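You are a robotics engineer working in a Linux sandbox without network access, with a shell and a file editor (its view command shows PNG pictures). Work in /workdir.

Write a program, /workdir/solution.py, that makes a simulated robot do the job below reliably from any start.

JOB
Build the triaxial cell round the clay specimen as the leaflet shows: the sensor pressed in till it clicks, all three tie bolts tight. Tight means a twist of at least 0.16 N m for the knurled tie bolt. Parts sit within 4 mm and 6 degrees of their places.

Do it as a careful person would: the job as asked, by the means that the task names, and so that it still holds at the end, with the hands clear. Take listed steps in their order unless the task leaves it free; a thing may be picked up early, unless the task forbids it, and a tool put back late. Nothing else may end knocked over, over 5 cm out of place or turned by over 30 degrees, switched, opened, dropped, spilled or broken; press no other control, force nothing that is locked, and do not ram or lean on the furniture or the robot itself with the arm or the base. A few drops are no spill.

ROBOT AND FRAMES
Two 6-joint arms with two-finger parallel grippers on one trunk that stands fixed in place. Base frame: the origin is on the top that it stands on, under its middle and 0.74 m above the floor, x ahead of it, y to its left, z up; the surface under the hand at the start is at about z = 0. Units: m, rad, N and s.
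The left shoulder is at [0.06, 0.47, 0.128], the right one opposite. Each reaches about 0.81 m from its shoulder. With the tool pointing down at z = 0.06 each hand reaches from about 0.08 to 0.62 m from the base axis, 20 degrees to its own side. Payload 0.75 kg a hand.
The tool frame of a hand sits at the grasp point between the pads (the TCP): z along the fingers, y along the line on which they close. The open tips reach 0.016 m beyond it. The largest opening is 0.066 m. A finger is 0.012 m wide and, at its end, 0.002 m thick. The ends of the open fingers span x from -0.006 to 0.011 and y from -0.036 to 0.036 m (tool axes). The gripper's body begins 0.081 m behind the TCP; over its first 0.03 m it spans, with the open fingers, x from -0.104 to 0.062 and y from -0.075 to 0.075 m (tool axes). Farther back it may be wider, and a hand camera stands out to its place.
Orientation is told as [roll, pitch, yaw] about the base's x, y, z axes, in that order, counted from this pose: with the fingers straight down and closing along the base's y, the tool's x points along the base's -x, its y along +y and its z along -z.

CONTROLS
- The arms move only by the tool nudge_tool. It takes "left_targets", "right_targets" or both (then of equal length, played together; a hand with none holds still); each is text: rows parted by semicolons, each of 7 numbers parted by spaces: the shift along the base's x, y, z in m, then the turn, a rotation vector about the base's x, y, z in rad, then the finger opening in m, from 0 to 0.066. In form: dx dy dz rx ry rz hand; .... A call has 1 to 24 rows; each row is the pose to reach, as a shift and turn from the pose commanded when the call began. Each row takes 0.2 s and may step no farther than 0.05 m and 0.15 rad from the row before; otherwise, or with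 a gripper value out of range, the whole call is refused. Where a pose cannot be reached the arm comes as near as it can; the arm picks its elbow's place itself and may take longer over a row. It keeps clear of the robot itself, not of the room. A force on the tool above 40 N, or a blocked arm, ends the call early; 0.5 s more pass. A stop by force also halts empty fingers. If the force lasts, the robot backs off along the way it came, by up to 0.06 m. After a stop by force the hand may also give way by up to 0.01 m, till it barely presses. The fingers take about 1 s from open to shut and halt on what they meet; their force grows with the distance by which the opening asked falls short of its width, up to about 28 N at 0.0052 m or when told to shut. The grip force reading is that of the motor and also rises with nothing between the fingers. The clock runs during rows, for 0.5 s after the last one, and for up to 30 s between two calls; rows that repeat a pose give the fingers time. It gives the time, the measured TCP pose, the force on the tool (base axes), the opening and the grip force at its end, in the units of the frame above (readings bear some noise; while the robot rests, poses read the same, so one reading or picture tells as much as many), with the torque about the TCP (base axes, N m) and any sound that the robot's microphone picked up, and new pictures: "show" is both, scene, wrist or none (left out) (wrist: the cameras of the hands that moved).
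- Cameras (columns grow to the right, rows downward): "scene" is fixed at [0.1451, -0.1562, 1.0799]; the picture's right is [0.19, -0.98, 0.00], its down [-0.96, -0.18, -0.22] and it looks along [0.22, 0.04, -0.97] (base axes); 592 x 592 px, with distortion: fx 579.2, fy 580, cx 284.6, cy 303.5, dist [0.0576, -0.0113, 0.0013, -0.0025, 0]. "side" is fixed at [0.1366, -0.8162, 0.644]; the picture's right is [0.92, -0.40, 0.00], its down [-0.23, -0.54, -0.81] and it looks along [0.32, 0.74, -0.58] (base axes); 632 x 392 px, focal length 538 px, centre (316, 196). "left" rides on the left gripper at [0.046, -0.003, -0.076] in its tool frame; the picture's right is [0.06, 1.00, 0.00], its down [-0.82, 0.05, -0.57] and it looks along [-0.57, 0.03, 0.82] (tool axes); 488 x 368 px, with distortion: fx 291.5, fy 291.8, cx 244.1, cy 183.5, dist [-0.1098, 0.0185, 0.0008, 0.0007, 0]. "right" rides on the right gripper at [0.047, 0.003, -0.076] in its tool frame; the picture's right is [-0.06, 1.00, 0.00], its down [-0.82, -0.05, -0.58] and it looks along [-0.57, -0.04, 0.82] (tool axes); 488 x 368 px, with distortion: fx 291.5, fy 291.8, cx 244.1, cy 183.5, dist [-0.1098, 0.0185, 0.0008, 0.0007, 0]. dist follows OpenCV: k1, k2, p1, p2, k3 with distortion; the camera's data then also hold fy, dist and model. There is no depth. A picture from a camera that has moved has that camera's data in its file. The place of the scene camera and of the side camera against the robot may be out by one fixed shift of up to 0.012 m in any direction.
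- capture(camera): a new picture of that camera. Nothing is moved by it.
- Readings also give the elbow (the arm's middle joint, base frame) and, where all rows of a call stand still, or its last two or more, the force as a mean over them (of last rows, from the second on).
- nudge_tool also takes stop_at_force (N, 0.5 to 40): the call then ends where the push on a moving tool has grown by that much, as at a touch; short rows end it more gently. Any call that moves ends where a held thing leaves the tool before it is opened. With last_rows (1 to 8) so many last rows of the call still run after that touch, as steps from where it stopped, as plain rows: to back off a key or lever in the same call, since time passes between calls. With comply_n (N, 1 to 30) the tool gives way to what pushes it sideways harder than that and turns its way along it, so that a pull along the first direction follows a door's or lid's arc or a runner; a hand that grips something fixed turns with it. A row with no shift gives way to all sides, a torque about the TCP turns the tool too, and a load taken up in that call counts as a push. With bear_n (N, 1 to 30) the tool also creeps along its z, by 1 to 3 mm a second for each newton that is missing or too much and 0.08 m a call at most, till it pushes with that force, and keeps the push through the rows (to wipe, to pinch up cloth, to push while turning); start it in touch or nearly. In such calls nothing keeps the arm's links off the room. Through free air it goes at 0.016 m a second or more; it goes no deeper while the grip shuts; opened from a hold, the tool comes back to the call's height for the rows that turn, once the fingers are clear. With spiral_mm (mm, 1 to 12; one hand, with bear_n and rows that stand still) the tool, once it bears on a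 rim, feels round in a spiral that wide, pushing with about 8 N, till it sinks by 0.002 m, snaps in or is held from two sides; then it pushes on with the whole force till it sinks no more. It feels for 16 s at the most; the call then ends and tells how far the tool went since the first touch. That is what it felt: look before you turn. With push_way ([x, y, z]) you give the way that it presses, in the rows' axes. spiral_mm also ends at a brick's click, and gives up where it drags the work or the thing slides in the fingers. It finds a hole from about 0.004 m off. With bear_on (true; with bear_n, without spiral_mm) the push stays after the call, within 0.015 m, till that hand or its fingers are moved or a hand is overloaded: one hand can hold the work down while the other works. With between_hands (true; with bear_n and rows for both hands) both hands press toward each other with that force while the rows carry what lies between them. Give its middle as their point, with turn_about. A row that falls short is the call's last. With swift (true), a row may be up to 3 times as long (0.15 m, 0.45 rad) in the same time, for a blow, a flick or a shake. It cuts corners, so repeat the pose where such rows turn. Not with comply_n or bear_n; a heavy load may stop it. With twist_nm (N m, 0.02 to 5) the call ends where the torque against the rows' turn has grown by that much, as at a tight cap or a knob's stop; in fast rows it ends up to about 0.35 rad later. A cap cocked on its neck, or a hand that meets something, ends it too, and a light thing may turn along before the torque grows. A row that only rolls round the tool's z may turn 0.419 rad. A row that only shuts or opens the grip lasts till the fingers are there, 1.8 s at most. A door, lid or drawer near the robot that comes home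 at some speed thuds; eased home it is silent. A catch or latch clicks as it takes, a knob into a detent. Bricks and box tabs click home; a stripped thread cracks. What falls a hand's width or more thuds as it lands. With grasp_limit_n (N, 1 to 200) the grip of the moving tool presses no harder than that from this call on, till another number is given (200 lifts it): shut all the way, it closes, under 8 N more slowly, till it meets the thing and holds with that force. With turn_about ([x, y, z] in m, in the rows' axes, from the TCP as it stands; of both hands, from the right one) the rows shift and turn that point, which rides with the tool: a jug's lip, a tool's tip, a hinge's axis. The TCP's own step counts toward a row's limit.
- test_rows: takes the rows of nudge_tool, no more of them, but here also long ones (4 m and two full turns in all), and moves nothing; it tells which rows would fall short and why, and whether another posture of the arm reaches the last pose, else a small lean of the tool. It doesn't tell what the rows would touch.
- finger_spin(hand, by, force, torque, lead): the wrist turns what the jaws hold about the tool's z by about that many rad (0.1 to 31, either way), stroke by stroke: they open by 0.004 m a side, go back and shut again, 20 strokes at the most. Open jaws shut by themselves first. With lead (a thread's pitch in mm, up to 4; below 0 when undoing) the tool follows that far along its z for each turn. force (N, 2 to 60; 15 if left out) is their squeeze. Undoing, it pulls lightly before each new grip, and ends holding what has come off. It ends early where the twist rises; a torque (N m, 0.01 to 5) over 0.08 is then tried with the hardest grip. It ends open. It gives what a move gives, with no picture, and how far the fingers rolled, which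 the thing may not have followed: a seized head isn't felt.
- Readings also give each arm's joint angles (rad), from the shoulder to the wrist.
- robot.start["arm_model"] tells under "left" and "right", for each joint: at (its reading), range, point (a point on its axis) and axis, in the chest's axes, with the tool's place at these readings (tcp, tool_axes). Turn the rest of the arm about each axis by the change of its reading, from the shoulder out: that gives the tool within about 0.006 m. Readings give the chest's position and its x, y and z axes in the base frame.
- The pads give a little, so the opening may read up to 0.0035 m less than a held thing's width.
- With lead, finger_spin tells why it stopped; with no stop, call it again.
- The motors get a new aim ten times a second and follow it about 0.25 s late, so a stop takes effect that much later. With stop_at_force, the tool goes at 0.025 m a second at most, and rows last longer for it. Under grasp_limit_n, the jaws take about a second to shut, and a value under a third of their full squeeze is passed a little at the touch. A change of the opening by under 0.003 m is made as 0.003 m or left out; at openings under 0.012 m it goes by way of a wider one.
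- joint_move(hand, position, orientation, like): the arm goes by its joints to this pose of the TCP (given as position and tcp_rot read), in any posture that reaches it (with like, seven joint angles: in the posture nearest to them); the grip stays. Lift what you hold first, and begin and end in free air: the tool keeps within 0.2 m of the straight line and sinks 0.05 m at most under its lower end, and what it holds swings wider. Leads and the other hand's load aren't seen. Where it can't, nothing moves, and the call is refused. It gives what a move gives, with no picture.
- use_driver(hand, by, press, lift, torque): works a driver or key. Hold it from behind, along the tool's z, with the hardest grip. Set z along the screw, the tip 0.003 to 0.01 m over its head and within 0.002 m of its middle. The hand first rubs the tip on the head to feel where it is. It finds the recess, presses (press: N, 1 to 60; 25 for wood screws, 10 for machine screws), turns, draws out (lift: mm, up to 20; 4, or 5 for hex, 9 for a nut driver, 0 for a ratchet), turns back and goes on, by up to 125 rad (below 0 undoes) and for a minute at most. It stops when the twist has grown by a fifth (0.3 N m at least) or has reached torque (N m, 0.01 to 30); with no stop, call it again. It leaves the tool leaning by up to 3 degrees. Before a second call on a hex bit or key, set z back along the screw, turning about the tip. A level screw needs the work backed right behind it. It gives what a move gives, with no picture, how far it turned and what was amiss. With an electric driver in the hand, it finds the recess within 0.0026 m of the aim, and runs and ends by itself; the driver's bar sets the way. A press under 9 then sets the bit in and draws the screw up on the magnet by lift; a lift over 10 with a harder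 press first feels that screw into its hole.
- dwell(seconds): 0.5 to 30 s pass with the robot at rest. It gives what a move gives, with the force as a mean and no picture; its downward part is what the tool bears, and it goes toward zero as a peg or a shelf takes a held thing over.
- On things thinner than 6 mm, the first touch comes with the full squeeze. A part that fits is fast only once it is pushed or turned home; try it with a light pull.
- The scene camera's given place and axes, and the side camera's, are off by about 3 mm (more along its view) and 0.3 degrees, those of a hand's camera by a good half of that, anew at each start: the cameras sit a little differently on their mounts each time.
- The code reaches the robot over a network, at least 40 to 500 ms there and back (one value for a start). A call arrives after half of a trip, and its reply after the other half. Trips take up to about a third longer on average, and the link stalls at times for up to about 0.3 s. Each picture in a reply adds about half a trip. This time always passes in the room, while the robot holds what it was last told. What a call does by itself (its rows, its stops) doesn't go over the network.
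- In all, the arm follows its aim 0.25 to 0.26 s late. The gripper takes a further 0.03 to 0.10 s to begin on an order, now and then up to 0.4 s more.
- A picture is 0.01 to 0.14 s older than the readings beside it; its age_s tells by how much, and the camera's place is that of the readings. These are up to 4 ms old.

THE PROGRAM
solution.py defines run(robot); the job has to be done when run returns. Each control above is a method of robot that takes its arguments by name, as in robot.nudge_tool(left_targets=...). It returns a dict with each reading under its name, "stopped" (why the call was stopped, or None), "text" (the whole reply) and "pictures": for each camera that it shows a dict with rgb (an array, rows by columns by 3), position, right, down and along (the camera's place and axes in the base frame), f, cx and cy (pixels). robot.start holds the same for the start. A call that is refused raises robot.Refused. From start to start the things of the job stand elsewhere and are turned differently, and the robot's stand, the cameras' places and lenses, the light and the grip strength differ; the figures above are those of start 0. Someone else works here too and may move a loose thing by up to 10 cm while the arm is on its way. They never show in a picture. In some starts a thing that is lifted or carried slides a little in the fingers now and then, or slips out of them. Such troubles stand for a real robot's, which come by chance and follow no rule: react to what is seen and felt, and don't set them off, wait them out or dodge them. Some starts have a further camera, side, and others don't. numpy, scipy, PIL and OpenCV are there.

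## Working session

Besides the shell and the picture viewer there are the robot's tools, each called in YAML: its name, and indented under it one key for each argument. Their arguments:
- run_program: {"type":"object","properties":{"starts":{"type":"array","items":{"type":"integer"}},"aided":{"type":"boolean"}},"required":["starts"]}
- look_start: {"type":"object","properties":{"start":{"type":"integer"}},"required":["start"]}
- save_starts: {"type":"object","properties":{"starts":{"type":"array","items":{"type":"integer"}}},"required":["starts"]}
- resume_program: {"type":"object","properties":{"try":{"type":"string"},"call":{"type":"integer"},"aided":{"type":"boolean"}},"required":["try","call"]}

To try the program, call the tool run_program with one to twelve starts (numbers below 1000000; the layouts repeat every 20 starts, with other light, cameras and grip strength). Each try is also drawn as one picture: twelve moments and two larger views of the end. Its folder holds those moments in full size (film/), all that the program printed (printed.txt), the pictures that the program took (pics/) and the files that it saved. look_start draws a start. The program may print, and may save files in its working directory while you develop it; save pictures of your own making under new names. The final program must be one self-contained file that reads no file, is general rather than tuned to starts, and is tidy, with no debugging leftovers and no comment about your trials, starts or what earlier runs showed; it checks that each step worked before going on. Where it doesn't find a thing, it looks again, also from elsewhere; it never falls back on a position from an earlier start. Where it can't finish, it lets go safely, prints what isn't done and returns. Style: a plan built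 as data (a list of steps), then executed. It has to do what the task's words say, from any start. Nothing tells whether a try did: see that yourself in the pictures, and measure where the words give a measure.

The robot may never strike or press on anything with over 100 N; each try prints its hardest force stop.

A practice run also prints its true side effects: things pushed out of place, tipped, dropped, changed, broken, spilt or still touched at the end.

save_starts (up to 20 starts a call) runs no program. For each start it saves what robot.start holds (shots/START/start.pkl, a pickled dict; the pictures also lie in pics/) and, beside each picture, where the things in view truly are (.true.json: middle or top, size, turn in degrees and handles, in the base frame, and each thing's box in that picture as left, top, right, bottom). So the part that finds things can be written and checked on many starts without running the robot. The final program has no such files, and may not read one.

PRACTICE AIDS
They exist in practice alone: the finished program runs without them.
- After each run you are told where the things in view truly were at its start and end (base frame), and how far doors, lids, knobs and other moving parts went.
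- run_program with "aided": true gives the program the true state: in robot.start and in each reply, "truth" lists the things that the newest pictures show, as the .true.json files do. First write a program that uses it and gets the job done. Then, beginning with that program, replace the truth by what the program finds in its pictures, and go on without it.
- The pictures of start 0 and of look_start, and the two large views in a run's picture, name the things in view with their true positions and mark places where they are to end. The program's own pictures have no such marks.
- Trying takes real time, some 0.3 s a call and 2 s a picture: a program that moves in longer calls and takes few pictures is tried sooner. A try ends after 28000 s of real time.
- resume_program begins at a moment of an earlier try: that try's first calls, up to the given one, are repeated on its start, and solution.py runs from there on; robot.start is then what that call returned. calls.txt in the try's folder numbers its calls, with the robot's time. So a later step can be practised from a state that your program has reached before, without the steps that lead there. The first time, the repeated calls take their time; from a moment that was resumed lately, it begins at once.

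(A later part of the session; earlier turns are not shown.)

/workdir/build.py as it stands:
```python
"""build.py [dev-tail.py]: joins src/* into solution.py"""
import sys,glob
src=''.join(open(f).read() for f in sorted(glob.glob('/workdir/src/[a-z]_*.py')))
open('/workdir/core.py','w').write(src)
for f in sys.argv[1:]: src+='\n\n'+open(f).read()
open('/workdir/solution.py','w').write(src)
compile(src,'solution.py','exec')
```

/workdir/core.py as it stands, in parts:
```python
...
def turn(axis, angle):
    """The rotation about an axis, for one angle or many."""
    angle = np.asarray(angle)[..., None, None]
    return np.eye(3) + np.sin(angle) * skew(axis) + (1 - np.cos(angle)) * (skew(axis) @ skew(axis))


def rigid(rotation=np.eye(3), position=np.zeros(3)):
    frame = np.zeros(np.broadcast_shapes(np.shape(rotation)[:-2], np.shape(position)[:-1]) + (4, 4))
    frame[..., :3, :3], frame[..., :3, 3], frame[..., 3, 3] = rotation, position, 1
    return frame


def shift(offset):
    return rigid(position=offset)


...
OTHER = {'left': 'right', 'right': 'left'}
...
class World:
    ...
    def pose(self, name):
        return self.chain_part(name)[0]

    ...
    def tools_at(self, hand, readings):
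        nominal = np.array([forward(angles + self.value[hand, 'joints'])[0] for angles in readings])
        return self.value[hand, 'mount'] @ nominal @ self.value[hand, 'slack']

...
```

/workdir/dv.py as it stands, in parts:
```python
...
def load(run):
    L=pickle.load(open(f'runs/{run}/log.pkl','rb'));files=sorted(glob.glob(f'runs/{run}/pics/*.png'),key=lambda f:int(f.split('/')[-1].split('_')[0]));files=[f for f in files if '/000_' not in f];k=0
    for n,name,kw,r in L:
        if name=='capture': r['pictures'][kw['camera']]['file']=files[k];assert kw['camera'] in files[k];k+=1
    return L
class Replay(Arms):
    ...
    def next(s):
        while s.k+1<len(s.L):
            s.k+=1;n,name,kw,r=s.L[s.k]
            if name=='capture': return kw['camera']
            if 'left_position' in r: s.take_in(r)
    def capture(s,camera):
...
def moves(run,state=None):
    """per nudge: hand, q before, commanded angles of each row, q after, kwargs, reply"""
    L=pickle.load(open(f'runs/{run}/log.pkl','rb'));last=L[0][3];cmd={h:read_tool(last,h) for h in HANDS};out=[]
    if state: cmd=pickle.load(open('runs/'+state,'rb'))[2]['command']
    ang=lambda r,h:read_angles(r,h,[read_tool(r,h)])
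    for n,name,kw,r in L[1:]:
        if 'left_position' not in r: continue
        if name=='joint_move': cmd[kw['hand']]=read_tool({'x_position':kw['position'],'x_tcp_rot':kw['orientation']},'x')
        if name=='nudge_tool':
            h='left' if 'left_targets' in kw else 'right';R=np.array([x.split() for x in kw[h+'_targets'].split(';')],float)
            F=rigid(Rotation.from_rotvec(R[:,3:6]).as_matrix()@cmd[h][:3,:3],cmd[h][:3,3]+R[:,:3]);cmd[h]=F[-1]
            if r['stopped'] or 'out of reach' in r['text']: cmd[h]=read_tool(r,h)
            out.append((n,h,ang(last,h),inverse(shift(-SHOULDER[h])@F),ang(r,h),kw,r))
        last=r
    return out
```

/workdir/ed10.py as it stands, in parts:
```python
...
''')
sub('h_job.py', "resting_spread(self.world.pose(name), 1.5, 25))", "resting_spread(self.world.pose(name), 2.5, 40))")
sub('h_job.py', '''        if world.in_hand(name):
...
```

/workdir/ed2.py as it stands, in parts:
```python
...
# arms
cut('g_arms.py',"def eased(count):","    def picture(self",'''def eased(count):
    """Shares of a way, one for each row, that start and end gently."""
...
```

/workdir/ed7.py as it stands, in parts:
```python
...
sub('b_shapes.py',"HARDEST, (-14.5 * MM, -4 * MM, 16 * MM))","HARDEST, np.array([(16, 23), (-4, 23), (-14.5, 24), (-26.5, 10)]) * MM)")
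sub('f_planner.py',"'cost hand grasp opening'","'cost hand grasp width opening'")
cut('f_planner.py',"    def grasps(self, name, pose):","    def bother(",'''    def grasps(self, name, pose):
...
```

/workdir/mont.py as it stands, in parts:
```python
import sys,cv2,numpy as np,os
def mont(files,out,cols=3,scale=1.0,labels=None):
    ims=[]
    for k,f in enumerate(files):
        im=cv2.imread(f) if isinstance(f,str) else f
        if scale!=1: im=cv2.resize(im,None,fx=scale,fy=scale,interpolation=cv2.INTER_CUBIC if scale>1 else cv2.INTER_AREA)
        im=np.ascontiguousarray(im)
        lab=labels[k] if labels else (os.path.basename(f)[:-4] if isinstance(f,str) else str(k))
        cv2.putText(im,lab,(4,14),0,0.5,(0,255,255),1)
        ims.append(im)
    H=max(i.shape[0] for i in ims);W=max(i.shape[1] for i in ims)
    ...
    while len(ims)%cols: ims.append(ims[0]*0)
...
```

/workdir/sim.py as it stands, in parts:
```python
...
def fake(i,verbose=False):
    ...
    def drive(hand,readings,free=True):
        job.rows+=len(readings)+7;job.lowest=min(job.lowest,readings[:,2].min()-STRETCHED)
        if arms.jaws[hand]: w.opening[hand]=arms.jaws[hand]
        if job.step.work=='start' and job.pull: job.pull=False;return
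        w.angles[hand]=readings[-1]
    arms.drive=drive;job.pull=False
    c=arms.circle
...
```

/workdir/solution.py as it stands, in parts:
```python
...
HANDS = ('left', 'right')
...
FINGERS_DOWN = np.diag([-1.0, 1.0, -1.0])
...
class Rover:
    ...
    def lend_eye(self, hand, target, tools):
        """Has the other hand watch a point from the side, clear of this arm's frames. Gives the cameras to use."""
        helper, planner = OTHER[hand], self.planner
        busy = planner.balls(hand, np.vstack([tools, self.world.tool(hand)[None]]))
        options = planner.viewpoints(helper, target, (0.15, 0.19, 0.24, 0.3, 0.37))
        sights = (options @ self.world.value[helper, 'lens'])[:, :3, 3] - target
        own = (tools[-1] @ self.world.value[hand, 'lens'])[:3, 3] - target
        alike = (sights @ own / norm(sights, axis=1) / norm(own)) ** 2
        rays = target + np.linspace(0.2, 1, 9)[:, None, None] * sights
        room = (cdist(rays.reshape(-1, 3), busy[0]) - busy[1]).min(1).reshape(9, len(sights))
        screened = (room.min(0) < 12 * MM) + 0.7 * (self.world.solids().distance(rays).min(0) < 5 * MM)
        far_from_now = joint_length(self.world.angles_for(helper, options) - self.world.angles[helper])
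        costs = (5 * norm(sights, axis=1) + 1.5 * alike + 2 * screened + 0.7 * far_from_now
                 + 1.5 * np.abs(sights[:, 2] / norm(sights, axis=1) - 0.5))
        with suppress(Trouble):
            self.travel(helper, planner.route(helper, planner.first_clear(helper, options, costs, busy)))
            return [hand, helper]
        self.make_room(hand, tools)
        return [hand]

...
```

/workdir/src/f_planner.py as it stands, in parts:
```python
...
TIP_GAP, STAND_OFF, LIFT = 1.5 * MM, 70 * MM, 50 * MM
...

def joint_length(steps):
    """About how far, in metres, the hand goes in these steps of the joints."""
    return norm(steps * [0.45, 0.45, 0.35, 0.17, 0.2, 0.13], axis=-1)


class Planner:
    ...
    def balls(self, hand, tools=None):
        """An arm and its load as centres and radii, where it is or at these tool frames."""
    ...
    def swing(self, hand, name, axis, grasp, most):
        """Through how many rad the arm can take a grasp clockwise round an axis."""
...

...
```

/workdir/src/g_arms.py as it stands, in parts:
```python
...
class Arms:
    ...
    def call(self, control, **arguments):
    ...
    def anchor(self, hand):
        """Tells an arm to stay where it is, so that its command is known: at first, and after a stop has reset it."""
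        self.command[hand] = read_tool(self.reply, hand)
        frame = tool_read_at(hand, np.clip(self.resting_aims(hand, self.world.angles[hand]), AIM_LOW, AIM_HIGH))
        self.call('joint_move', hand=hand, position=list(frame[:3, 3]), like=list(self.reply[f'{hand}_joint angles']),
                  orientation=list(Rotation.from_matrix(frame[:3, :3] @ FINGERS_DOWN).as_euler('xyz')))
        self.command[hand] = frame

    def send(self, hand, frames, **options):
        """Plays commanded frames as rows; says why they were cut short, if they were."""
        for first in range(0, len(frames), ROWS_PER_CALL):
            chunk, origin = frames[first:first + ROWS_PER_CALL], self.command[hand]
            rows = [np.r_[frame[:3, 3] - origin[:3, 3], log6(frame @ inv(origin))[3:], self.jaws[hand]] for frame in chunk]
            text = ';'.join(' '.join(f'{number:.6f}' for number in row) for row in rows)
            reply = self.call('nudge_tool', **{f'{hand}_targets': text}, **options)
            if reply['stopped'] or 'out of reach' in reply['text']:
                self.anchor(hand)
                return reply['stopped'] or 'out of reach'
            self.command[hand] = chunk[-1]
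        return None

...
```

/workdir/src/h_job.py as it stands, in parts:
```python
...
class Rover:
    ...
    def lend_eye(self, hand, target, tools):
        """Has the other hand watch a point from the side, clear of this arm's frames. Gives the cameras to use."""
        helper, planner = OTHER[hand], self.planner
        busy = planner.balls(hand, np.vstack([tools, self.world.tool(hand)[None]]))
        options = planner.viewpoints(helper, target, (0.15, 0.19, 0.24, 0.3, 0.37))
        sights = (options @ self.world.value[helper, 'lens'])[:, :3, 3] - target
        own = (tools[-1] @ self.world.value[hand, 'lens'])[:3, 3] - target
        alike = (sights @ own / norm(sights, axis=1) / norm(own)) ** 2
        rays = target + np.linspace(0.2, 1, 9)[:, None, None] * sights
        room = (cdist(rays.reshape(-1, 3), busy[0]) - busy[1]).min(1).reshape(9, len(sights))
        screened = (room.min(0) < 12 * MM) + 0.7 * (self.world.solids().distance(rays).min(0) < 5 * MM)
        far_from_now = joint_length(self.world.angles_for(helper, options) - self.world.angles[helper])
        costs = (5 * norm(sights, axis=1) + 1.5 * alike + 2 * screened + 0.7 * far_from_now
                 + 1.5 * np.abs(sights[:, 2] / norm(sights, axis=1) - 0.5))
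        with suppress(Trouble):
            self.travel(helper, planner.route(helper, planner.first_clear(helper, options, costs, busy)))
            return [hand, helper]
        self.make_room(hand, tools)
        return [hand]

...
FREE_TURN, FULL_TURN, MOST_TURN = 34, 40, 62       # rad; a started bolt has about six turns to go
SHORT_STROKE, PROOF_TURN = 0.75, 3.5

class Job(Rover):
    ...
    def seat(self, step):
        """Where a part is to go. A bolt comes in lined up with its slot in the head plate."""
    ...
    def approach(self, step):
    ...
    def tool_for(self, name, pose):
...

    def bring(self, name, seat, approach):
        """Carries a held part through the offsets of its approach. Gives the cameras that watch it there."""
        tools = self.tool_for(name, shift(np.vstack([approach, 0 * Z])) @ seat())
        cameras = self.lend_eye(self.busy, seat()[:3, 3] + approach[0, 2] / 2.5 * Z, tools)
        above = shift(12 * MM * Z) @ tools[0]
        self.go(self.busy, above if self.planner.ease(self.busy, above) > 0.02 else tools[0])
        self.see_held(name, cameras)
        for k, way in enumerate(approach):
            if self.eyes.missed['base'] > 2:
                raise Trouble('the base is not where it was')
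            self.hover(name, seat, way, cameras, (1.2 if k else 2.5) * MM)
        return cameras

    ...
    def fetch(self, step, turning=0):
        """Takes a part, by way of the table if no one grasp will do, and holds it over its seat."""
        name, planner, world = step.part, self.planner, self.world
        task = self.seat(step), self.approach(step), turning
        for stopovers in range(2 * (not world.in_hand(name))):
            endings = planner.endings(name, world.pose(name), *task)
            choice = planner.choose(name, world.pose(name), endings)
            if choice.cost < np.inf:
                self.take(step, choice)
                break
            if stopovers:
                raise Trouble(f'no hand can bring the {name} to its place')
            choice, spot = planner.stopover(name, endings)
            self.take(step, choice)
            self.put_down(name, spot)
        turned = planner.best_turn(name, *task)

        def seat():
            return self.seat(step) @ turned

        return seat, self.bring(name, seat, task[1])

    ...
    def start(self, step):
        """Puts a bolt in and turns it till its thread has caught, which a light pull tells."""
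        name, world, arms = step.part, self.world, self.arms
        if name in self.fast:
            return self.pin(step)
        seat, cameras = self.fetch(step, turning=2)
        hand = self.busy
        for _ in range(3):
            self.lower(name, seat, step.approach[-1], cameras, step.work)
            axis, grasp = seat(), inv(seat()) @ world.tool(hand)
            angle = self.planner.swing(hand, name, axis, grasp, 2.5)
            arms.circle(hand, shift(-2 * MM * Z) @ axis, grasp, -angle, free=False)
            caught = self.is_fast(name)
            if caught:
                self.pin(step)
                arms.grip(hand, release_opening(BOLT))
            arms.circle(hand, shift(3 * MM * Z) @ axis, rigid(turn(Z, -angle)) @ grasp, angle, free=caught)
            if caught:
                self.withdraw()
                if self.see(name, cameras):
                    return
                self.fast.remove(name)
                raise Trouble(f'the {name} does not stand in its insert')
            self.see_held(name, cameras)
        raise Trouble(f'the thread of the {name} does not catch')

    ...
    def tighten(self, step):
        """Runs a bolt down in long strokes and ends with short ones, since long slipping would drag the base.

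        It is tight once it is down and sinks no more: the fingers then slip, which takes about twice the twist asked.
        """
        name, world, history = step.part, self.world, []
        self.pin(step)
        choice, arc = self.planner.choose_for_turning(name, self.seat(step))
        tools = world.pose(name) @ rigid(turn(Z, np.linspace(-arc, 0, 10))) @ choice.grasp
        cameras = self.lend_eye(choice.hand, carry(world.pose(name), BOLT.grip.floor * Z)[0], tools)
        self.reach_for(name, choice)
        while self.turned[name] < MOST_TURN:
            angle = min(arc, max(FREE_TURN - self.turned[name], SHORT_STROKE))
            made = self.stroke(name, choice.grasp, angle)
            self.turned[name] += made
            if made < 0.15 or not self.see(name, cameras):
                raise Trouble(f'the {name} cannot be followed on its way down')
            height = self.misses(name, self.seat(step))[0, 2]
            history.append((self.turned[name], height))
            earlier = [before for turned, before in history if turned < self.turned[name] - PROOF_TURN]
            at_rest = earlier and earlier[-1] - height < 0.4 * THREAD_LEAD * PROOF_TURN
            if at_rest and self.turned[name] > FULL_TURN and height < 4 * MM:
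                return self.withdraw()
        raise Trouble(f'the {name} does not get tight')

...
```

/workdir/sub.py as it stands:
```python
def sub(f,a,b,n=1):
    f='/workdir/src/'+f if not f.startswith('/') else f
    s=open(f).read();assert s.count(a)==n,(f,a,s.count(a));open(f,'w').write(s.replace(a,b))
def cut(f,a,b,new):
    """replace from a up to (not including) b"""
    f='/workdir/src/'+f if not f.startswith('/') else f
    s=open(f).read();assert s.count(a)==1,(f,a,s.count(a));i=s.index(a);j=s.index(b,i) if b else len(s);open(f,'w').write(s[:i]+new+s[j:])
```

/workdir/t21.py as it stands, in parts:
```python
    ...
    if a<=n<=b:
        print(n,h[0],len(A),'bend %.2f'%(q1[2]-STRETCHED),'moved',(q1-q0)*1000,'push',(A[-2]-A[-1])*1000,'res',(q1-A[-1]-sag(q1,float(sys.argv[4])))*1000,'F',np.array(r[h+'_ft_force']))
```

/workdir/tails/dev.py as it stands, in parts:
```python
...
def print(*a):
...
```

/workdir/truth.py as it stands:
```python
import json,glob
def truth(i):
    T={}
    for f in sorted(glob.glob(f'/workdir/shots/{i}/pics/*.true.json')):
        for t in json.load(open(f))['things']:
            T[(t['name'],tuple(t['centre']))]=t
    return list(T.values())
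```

View /workdir/v/a.png

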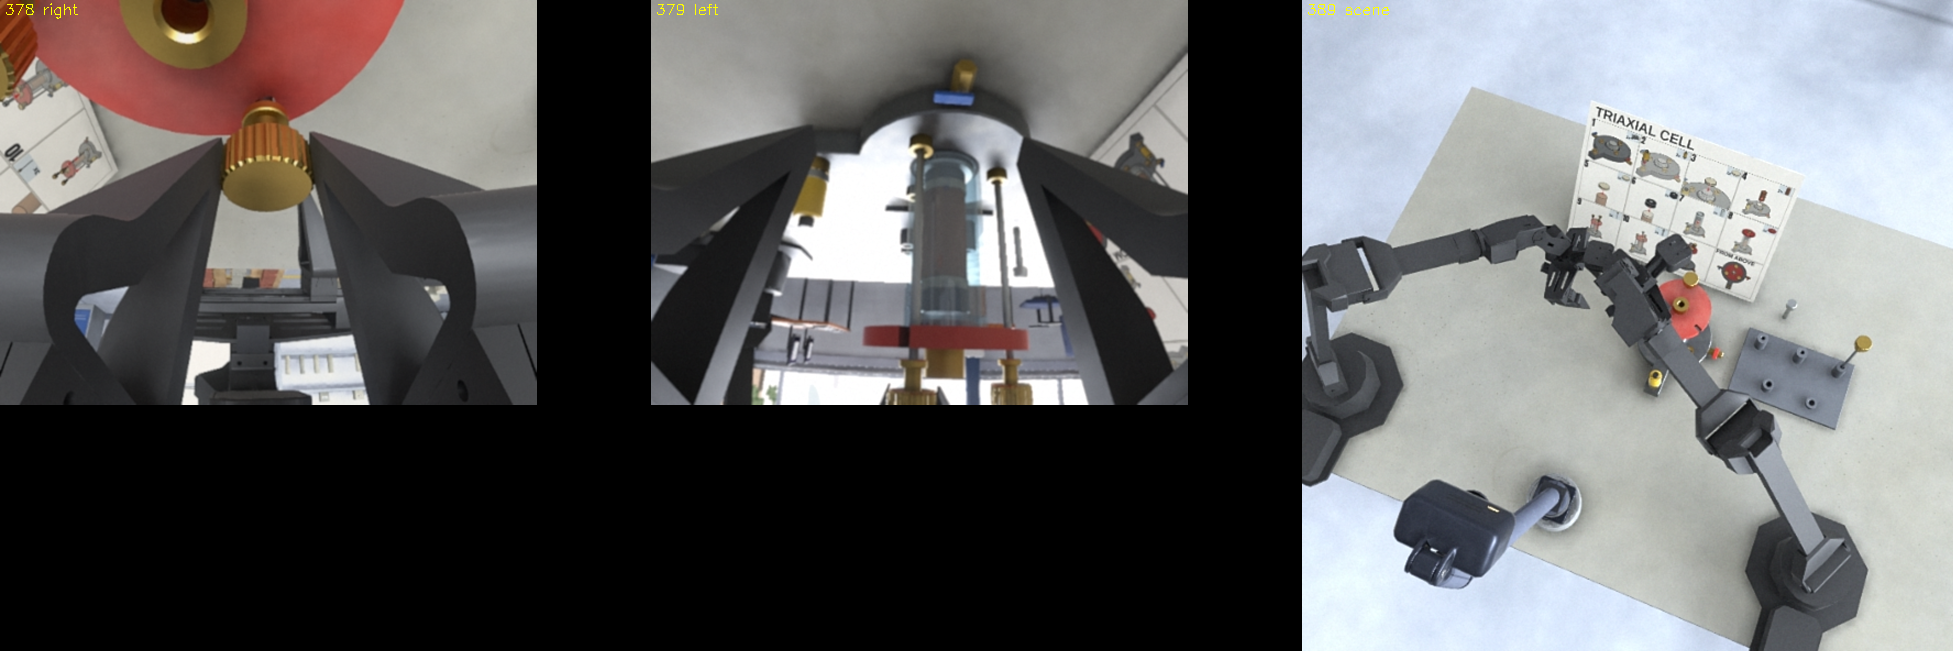

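```bash
cd /workdir; cp -r src old/src_031; cat > ed11.py <<'E'
from sub import sub
sub('h_job.py', '''        """Has the other hand watch a point from the side, clear of this arm's frames. Gives the cameras to use."""
        helper, planner = OTHER[hand], self.planner
        busy =''', '''        """Has the other hand watch a point from the side. Gives the cameras to use.

        It keeps clear of these frames of the working arm, and of that arm's way back from the last one.
        """
        helper, planner = OTHER[hand], self.planner
        tools = np.vstack([tools[-1] @ shift(np.outer([-1, -0.5], STAND_OFF * Z)), tools])
        busy =''')
sub('h_job.py', '''    def bring(self, name, seat, approach):
        """Carries a held part through the offsets of its approach. Gives the cameras that watch it there."""
        tools = self.tool_for(name, shift(np.vstack([approach, 0 * Z])) @ seat())
''', '''    def bring(self, name, seat, approach, turning=0):
        """Carries a held part through the offsets of its approach. Gives the cameras that watch it there."""
        arc = self.planner.swing(self.busy, name, seat(), inv(self.world.value[name]), turning)
        tools = self.tool_for(name, np.vstack([shift(approach) @ seat(), seat() @ sweep(arc)]))
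''')
sub('h_job.py', "return seat, self.bring(name, seat, task[1])", "return seat, self.bring(name, seat, *task[1:])")
sub('h_job.py', "self.fetch(step, turning=2)", "self.fetch(step, START_TURN)")
sub('h_job.py', "axis, grasp, 2.5)", "axis, grasp, START_TURN)")
sub('h_job.py', "SHORT_STROKE, PROOF_TURN = 0.75, 3.5", "START_TURN, SHORT_STROKE, PROOF_TURN = 2.5, 0.75, 3.5")
sub('h_job.py', "tools = world.pose(name) @ rigid(turn(Z, np.linspace(-arc, 0, 10))) @ choice.grasp", "tools = world.pose(name) @ sweep(arc) @ choice.grasp")
sub('f_planner.py', '''def joint_length(steps):''', '''def sweep(arc):
    """Turns about z all along a clockwise arc, from its end back to its start."""
    return rigid(turn(Z, np.linspace(-arc, 0, int(arc / 0.25) + 2)))


def joint_length(steps):''')
sub('../sim.py', "        w.angles[hand]=readings[-1]\n", """        ob=job.planner.balls(OTHER[hand]);mb=job.planner.balls(hand,w.tools_at(hand,readings));d=(cdist(mb[0],ob[0])-mb[1][:,None]-ob[1]).min()*1000
        if d<24: job.out.append('NEAR%.0f'%d)
        w.angles[hand]=readings[-1]
""")
E
python3 ed11.py && python3 build.py && (timeout 570 python3 sim.py 0 1 2 3 4 5 6 7 8 9 > /tmp/s1.txt 2>&1 & timeout 570 python3 sim.py 10 11 12 13 14 15 16 17 18 19 > /tmp/s2.txt 2>&1; wait); cat /tmp/s1.txt /tmp/s2.txt | sed 's#/o[0-9]*/t-\?[0-9]*##g' | cut -c1-420
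```

```text
0 cpu28 rows1840s bend0.38 |se R1.7 |st R1.4 |cl L2.0 |st R1.3 |ca L3.8 |tu R1.5 |he L2.8 |bo R1.4 arc2.5 |bo R2.7 arc1.6 |bo R1.9 arc2.5 |bo R1.9 arc3.5 |bo R3.4 arc1.6 |bo R2.4 arc2.7 |ra R1.0
1 cpu48 rows2033s bend0.44 |se R0.2 R1.7 |st L2.2 |cl R0.6 |st L1.6 |ca R1.8 |tu R1.4 |he L1.1 |bo R3.3 arc1.8 |bo R2.4 arc1.9 |bo R1.5 arc2.5 |bo R3.6 arc2.1 |bo L2.8 arc2.1 |bo R2.1 arc2.8 |ra R1.7
2 cpu33 rows1993s bend0.49 |se R1.7 |st R1.2 |cl R0.3 |st R1.3 |ca R1.8 |tu L2.3 |he L1.8 |bo R3.5 arc1.5 |bo R2.4 arc1.9 |bo R1.7 arc2.5 |bo R4.3 arc1.9 |bo R2.9 arc2.1 |bo R2.3 arc2.5 |ra R1.2
3 cpu51 rows1776s bend0.44 |se R1.8 R1.7 |st R1.1 |cl L1.1 |st L2.4 |ca R1.7 |tu L2.3 |he L1.8 |bo R2.3 arc2.4 |bo R1.8 arc2.3 |bo R1.1 arc2.5 |bo R2.9 arc2.6 |bo R2.3 arc2.5 |bo R1.3 arc5.7 |ra R0.8
4 cpu35 rows1452s bend0.48 |se R2.0 |st R1.6 |cl L0.9 |st R1.4 |ca R2.0 |tu R1.0 |he L1.7 |bo R2.1 arc2.5 |bo R1.4 arc2.5 |bo R1.0 arc2.5 |bo R2.7 arc2.6 |bo R1.9 arc3.6 |bo R1.3 arc5.8 |ra R1.0
5 cpu47 rows1821s bend0.43 |se R3.7 L1.9 |st L1.4 |cl L0.5 |st R1.6 |ca L2.2 |tu L1.5 |he L1.1 |bo R2.5 arc2.2 |bo R1.9 arc2.1 |bo R1.0 arc2.5 |bo R3.0 arc2.2 |bo R2.5 arc2.3 |bo R1.3 arc5.7 |ra R0.8
6 cpu34 rows2404s bend0.44 |se R0.3 R1.8 |st R1.6 |cl L0.8 |st L1.9 |ca L2.0 |tu R1.7 |he L1.4 |bo R4.1 arc1.4 |bo R2.8 arc1.7 |bo R4.0 arc1.4 |bo L3.8 arc1.8 |bo R3.3 arc1.8 |bo R4.2 arc1.6 |ra R1.8
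7 cpu32 rows1867s bend0.47 |se L2.0 |st L1.3 |cl L0.4 |st R1.5 |ca L2.3 |tu L1.2 |he L0.9 |bo R2.5 arc2.2 |bo R2.5 arc1.9 |bo R1.4 arc2.5 |bo R2.8 arc2.5 |bo R2.9 arc2.1 |bo R1.5 arc5.8 |ra R0.9
8 cpu34 rows1438s bend0.43 |se R2.9 |st L1.2 |cl L0.4 |st L1.4 |ca L2.0 |tu L1.2 |he L0.8 |bo R1.0 arc2.5 |bo R1.8 arc2.2 |bo R1.1 arc2.5 |bo R1.4 arc4.2 |bo R2.3 arc2.6 |bo R1.4 arc5.1 |ra R0.7
9 cpu37 rows1693s bend0.43 |se R1.9 |st R1.3 |cl L1.0 |st R1.3 |ca R1.2 |tu L2.2 |he L1.8 |bo R2.5 arc2.5 |bo R1.8 arc2.4 |bo R1.0 arc2.5 |bo R2.9 arc2.5 |bo R2.3 arc2.4 |bo R1.3 arc5.8 |ra R0.8
10 cpu43 rows1477s bend0.48 |se R1.9 |st R1.3 |cl L0.9 |st L2.1 |ca R1.7 |tu R0.9 |he L1.6 |bo R2.1 arc2.5 |bo R1.5 arc2.5 |bo R1.0 arc2.5 |bo R2.7 arc2.6 |bo R1.9 arc3.6 |bo R1.3 arc5.8 |ra R0.7
11 cpu51 rows1368s bend0.46 |se R0.1 R1.8 |st R1.1 |cl R1.4 |st L1.8 |ca L1.9 |tu L1.7 |he L1.4 |bo R1.6 arc2.5 |bo R1.3 arc2.5 |bo R0.9 arc2.5 |bo R1.6 arc5.8 |bo R1.7 arc3.7 |bo R1.3 arc5.8 |ra R1.0
12 cpu42 rows1518s bend0.46 |se R2.7 |st R1.3 |cl R0.3 |st L1.8 |ca R1.1 |tu L1.7 |he L1.3 |bo R2.1 arc2.5 |bo R1.5 arc2.5 |bo R1.0 arc2.5 |bo R2.7 arc2.7 |bo R2.0 arc3.2 |bo R1.3 arc5.7 |ra R0.7
13 cpu56 rows1837s bend0.46 |se R0.8 L1.8 |st R1.0 |cl R0.1 |st R1.6 |ca L1.5 |tu R1.1 |he L0.9 |bo R2.2 arc2.5 |bo R1.8 arc2.2 |bo R1.0 arc2.5 |bo R2.7 arc2.9 |bo R2.4 arc2.5 |bo R1.3 arc5.7 |ra R0.7
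14 cpu50 rows1396s bend0.44 |se R3.4 |st R1.4 |cl L0.3 |st R1.3 |ca L1.1 |tu L0.7 |he L0.5 |bo R1.4 arc2.5 |bo R1.1 arc2.5 |bo R2.2 NARROW arc1.9 |bo R1.6 arc5.1 |bo R1.5 arc4.0 |bo L1.3 arc5.7 |ra R0.7
15 cpu34 rows1507s bend0.43 |se R1.8 |st R1.1 |cl L0.2 |st L1.2 |ca L1.2 |tu R0.8 |he L0.7 |bo R2.2 arc2.5 |bo R1.8 arc2.4 |bo R1.1 arc2.5 |bo L2.4 arc2.6 |bo L1.4 arc5.8 |bo R1.3 arc5.7 |ra R0.9
16 cpu31 rows1671s bend0.47 |se R1.9 |st R1.4 |cl R0.8 |st L2.0 |ca L2.1 |tu R0.9 |he L1.5 |bo R2.3 arc2.5 |bo R1.7 arc2.5 |bo R1.1 arc2.5 |bo R2.8 arc2.6 |bo R2.2 arc2.6 |bo R1.3 arc5.8 |ra R0.9
17 cpu39 rows1586s bend0.46 |se R3.5 |st R1.8 |cl R0.1 |st R1.4 |ca R1.5 |tu L2.3 |he L1.8 |bo R1.1 arc2.5 |bo R2.2 arc1.9 |bo R1.3 arc2.5 |bo R1.5 arc4.0 |bo R2.8 arc1.9 |bo R1.6 arc5.2 |ra R0.7
18 cpu51 rows1334s bend0.60 |se R2.5 |st R1.5 |cl R0.1 |st L1.8 |ca L1.4 |tu L1.1 |he L1.1 |bo R1.1 arc2.5 |bo R1.1 arc2.5 |bo R1.0 NARROW arc2.5 |bo R1.3 arc5.7 |bo R1.3 arc5.6 |bo R1.4 arc4.7 |ra R0.5
19 cpu35 rows2142s bend0.43 |se R3.1 R1.8 |st L1.8 |cl L1.0 |st L2.2 |ca R2.0 |tu R2.1 |he L1.6 |bo R3.8 arc1.8 |bo R2.9 arc1.8 |bo R1.9 arc2.0 |bo R4.2 arc1.7 |bo R3.4 arc1.8 |bo R2.6 arc2.1 |ra R1.4
```

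```bash
cd /workdir; cat > t36.py <<'E'
import re,glob,sys,numpy as np
for f in sorted(x for p in sys.argv[1:] for x in glob.glob(f'runs/{p}_*/dev.txt')):
    step='survey';out=[];L=open(f).read().split('\n')
    for i,l in enumerate(L):
        if l.startswith('STEP'): step=' '.join(l.split('call')[0].split()[2:])
        m=re.match(r'\s+(\d+) move (\w) (\d+) rows t=\d+ miss \[(.*?)\](.*)',l)
        if m:
            v=np.array(m[4].split(),float)
            nxt=L[i+1]
            if 'tz' not in m[5] and np.linalg.norm(v)>6.5: out.append(f'{m[1]} {step} {m[2]}{m[3]} {v}')
            if 'tz' in m[5] and 'grip' in ' '.join(L[i+1:i+3]) and ' 0 ->' in ' '.join(L[i+1:i+3]) and np.linalg.norm(v)>3: out.append(f'{m[1]} {step} REACH {v}')
    print(f[5:17],out)
E
python3 t36.py 027 028 031 | cut -c1-700
```

```text
027_start306 []
027_start307 []
027_start308 []
027_start309 []
027_start316 []
027_start317 ['285 fit head l2 [ 1.4 -0.4 -6.4]']
027_start318 []
027_start319 ['499 tighten bolt 1 REACH [0.7 1.6 6. ]']
027_start320 ['140 stack clay l2 [-1.4  1.  -6.3]', '203 stack cap l3 [-1.   1.1 -6.6]', '278 fit head l33 [-0.7 -0.   7.6]', '285 fit head l2 [-0.2 -0.7 -8.6]', '287 fit head l1 [ 1.   0.9 -8.2]', '302 fit head l8 [-1.   1.  11.3]']
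027_start322 []
027_start330 []
027_start334 []
028_start400 ['149 stack clay l1 [ 0.9 -1.7 10.9]', '243 stack cap l38 [-0.2 -0.2  6.9]', '326 fit head l33 [-0.7 -0.4  6.8]', '332 fit head l1 [ 0.1 -1.8 -7.9]', '333 fit head l2 [ 0.2  0.  -9.9]', '335 fit head l2 [  0.1   0.6 -11.6]', '340 fit head l1 [ 1.   0.4 -8.8]', '343 fit head l2 [ 0.7 -0.1 -7.1]', '357 fit head l1 [ 0.4  1.8 11.8]', '358 fit head l2 [ 0.2 -0.2 14. ]', '377 fit head l7 [-0.2 -0.7 -7.2]']
028_start406 ['301 fit head l25 [-1.1 -0.6  7.3]']
028_start407 []
028_start409 []
028_start414 []
028_start416 ['230 fit tube r13 [-55.7  90.3 -22.3]', '292 fit head l34 [-0.7  4.1  8. ]', '295 fit head l3 [-0.4  3.4  7.5]']
028_start417 []
028_start418 []
028_start434 []
028_start438 []
028_start454 []
028_start458 []
031_start500 ['205 stack cap l39 [0.2 0.7 7.5]', '284 fit head l2 [ 0.3 -0.3 -8.4]', '289 fit head l1 [ 0.1  1.8 -7.7]', '293 fit head l2 [-1.3  0.2 -7.9]', '314 fit head l8 [-0.7  0.9 12.2]', '328 start bolt 1 l12 [ 2.1 -0.2  7.7]']
031_start501 ['56 press in sensor REACH [-0.2  0.2  3.3]']
031_start502 []
031_start503 []
031_start505 []
031_start506 []
031_start508 []
031_start509 ['407 start bolt 3 l8 [18.6 13.5 -1.2]', '440 tighten bolt 1 l15 [13.5 11.3  0.4]', '631 tighten bolt 2 l4 [12.4  9.4  0.4]', '815 tighten bolt 3 l6 [ 7.6  6.6 -4.8]', '947 fit ram l14 [ 9.9  1.6 -5.9]', '968 fit ram l23 [23.6 10.7 -1. ]']
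031_start513 []
031_start514 []
031_start517 []
031_start519 []
```

```bash
cd /workdir; grep -n -B6 -A12 '230 move r 13' runs/028_start416/dev.txt | cut -c1-200; python3 - <<'E'
from dv import *
np.set_printoptions(precision=2)
for run,ns,h in (('031_start509',range(376,392),'left'),('031_start517',range(411,417),'left'),('031_start500',range(284,296),'right'),('028_start416',range(226,234),'right')):
    for n,name,kw,r in pickle.load(open(f'runs/{run}/log.pkl','rb')):
        if n in ns and name!='capture':
            print(run,n,name,r[h+'_position'],r[h+'_ft_force'],(r['stopped'] or '')[:30], r['text'].partition('out of reach')[2][:200].replace('\n',' '))
E
```

```text
249-  224 grip r 0 -> 58.3 32.6 
250-  225 move r 5 rows t=412 miss [ 0.7  0.7 -1.3] tz -0.01 
251-  226 look right ok: te  
252-     offset tube [-86.5 162.9  25.2] lean 0.6 
253-     in hand vs plan [ 0.1 -0.8 -3.1 -0.9 -2.1 -0. ]
254-  228 move l 29 rows t=420 miss [ 0.9  0.6 -1. ] 
255:  230 move r 13 rows t=424 miss [-55.7  90.3 -22.3] stopped in row 6 (right hand): the held thing left the tool; the commanded pose is now the measured one
256-!!! fit tube: the right arm was stopped on its way: stopped in row 6 (right hand): the held thing left the tool; the commanded pose is now the measured one
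257-  231 grip r 66 -> 66.10000000000001 0.0 
258-  232 move r 8 rows t=430 miss [-0.7  0.3  2.7] 
259-!!! find again tube 232
260-  233 look scene ok: be hd sr cp rm b1 b2 b3  
261-  234 move l 20 rows t=436 miss [ 0.3 -0.2 -3.2] 
262-  235 look left ok: be hd cy sr cp te rm  
263-     FOUND tube [315.6  43.7  -0. ] lean 0
264-  236 look scene ok: be hd sr cp te rm b1 b2 b3  
265-TAKE tube right cost 1.1 o66 [-33.8  22.5]
266-  238 move l 25 rows t=445 miss [ 0.9  0.3 -3.3] 
267-  239 move r 9 rows t=448 miss [ 0.5  0.1 -0.8] 
031_start509 377 nudge_tool [0.3626, 0.0614, 0.1229] [-0.1, 0.4, -1.1]  
031_start509 380 nudge_tool [0.3626, 0.0614, 0.123] [-0.9, -0.4, -0.5]  
031_start509 381 nudge_tool [0.3783, 0.0736, 0.1227] [9.3, 6.9, -0.4]  
031_start509 382 nudge_tool [0.3797, 0.0752, 0.1223] [2.3, -1.4, 1.7] stopped in row 5 (right hand): 
031_start509 384 nudge_tool [0.3804, 0.0757, 0.1221] [2.8, -2.4, 2.4] stopped in row 5 (right hand): 
031_start509 385 joint_move [0.3804, 0.0757, 0.122] [2.5, -2.3, 1.2]  
031_start509 386 nudge_tool [0.3803, 0.0758, 0.1219] [2.2, -3.2, 1.7]  
031_start509 387 nudge_tool [0.3803, 0.0758, 0.1218] [1.9, -2.2, 1.0]  
031_start509 388 nudge_tool [0.3802, 0.0758, 0.1217] [2.2, -2.0, 0.2]  
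031_start509 390 nudge_tool [0.3801, 0.0758, 0.1216] [1.2, -0.7, 0.9]  
031_start517 411 nudge_tool [0.2475, 0.0139, 0.1007] [0.4, -1.2, -1.6]  
031_start517 412 nudge_tool [0.2475, 0.0139, 0.1007] [0.7, -1.0, -0.6]  
031_start517 413 nudge_tool [0.2476, 0.0139, 0.1009] [0.4, -2.7, 0.8] stopped in row 7 (right hand): 
031_start517 414 joint_move [0.2475, 0.014, 0.1008] [0.6, -2.8, 1.2]  
031_start517 415 nudge_tool [0.2474, 0.014, 0.1007] [0.8, -2.4, 1.3]  
031_start517 416 nudge_tool [0.2474, 0.0141, 0.1006] [0.3, -1.7, 1.2]  
031_start500 284 nudge_tool [0.4182, -0.2421, 0.2402] [0.4, 0.3, -0.4]  
031_start500 285 nudge_tool [0.4182, -0.2421, 0.2403] [1.6, 0.1, -0.5]  
031_start500 288 nudge_tool [0.4181, -0.2421, 0.2403] [-1.8, -1.4, -1.2] stopped in row 3 (left hand):  
031_start500 289 joint_move [0.4182, -0.242, 0.2404] [-0.7, 0.8, -0.5]  
031_start500 292 nudge_tool [0.4181, -0.2419, 0.2405] [-0.7, -0.8, -1.1] stopped in row 5 (left hand):  
031_start500 293 joint_move [0.4181, -0.2418, 0.2405] [-1.2, -0.7, -0.4]  
028_start416 227 nudge_tool [0.2818, 0.0614, 0.1723] [-0.2, -1.0, -3.2]  
028_start416 228 nudge_tool [0.2817, 0.0615, 0.1727] [-0.4, -0.6, -3.2]  
028_start416 229 nudge_tool [0.3122, -0.0094, 0.269] [-0.7, -2.5, -0.6] stopped in row 6 (right hand): 
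028_start416 230 joint_move [0.3122, -0.0094, 0.2692] [-2.4, -3.4, -4.5]  
028_start416 231 nudge_tool [0.3122, -0.0094, 0.2694] [-1.1, -2.4, -1.8]  
028_start416 232 nudge_tool [0.2994, -0.0341, 0.3362] [-6.5, -12.4, -13.1]  
```

```bash
cd /workdir; cat > ed12.py <<'E'
from sub import sub
sub('g_arms.py', '''        self.call('joint_move', hand=hand, position=list(frame[:3, 3]), like=list(self.reply[f'{hand}_joint angles']),
                  orientation=list(Rotation.from_matrix(frame[:3, :3] @ FINGERS_DOWN).as_euler('xyz')))
        self.command[hand] = frame
''', '''        with suppress(Trouble):
            self.call('joint_move', hand=hand, position=list(frame[:3, 3]), like=list(self.reply[f'{hand}_joint angles']),
                      orientation=list(Rotation.from_matrix(frame[:3, :3] @ FINGERS_DOWN).as_euler('xyz')))
            self.command[hand] = frame
''')
sub('g_arms.py', '''                self.anchor(hand)
                return reply''', '''                for side in HANDS if 'other arm' in reply['text'] else [hand]:
                    self.anchor(side)
                return reply''')
E
python3 ed12.py; grep -h CFG runs/030_start422/solution.py | head -3; ./mk "dict(cap=3000,lay=[('ram','bolt 2'),('ram','clay'),('ram','tube'),('ram','bolt 1','sensor')])"
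```

```text
            if r.get('time_s', 0) > CFG.get('cap', 3300): raise RuntimeError('TIME CAP')
CFG = dict(cap=3000,lay=[('bolt 2','ram'),('bolt 1','ram'),('clay','ram'),('tube','bolt 3','ram')])
    robot = Logged(robot); cfg = CFG; calls = []
```

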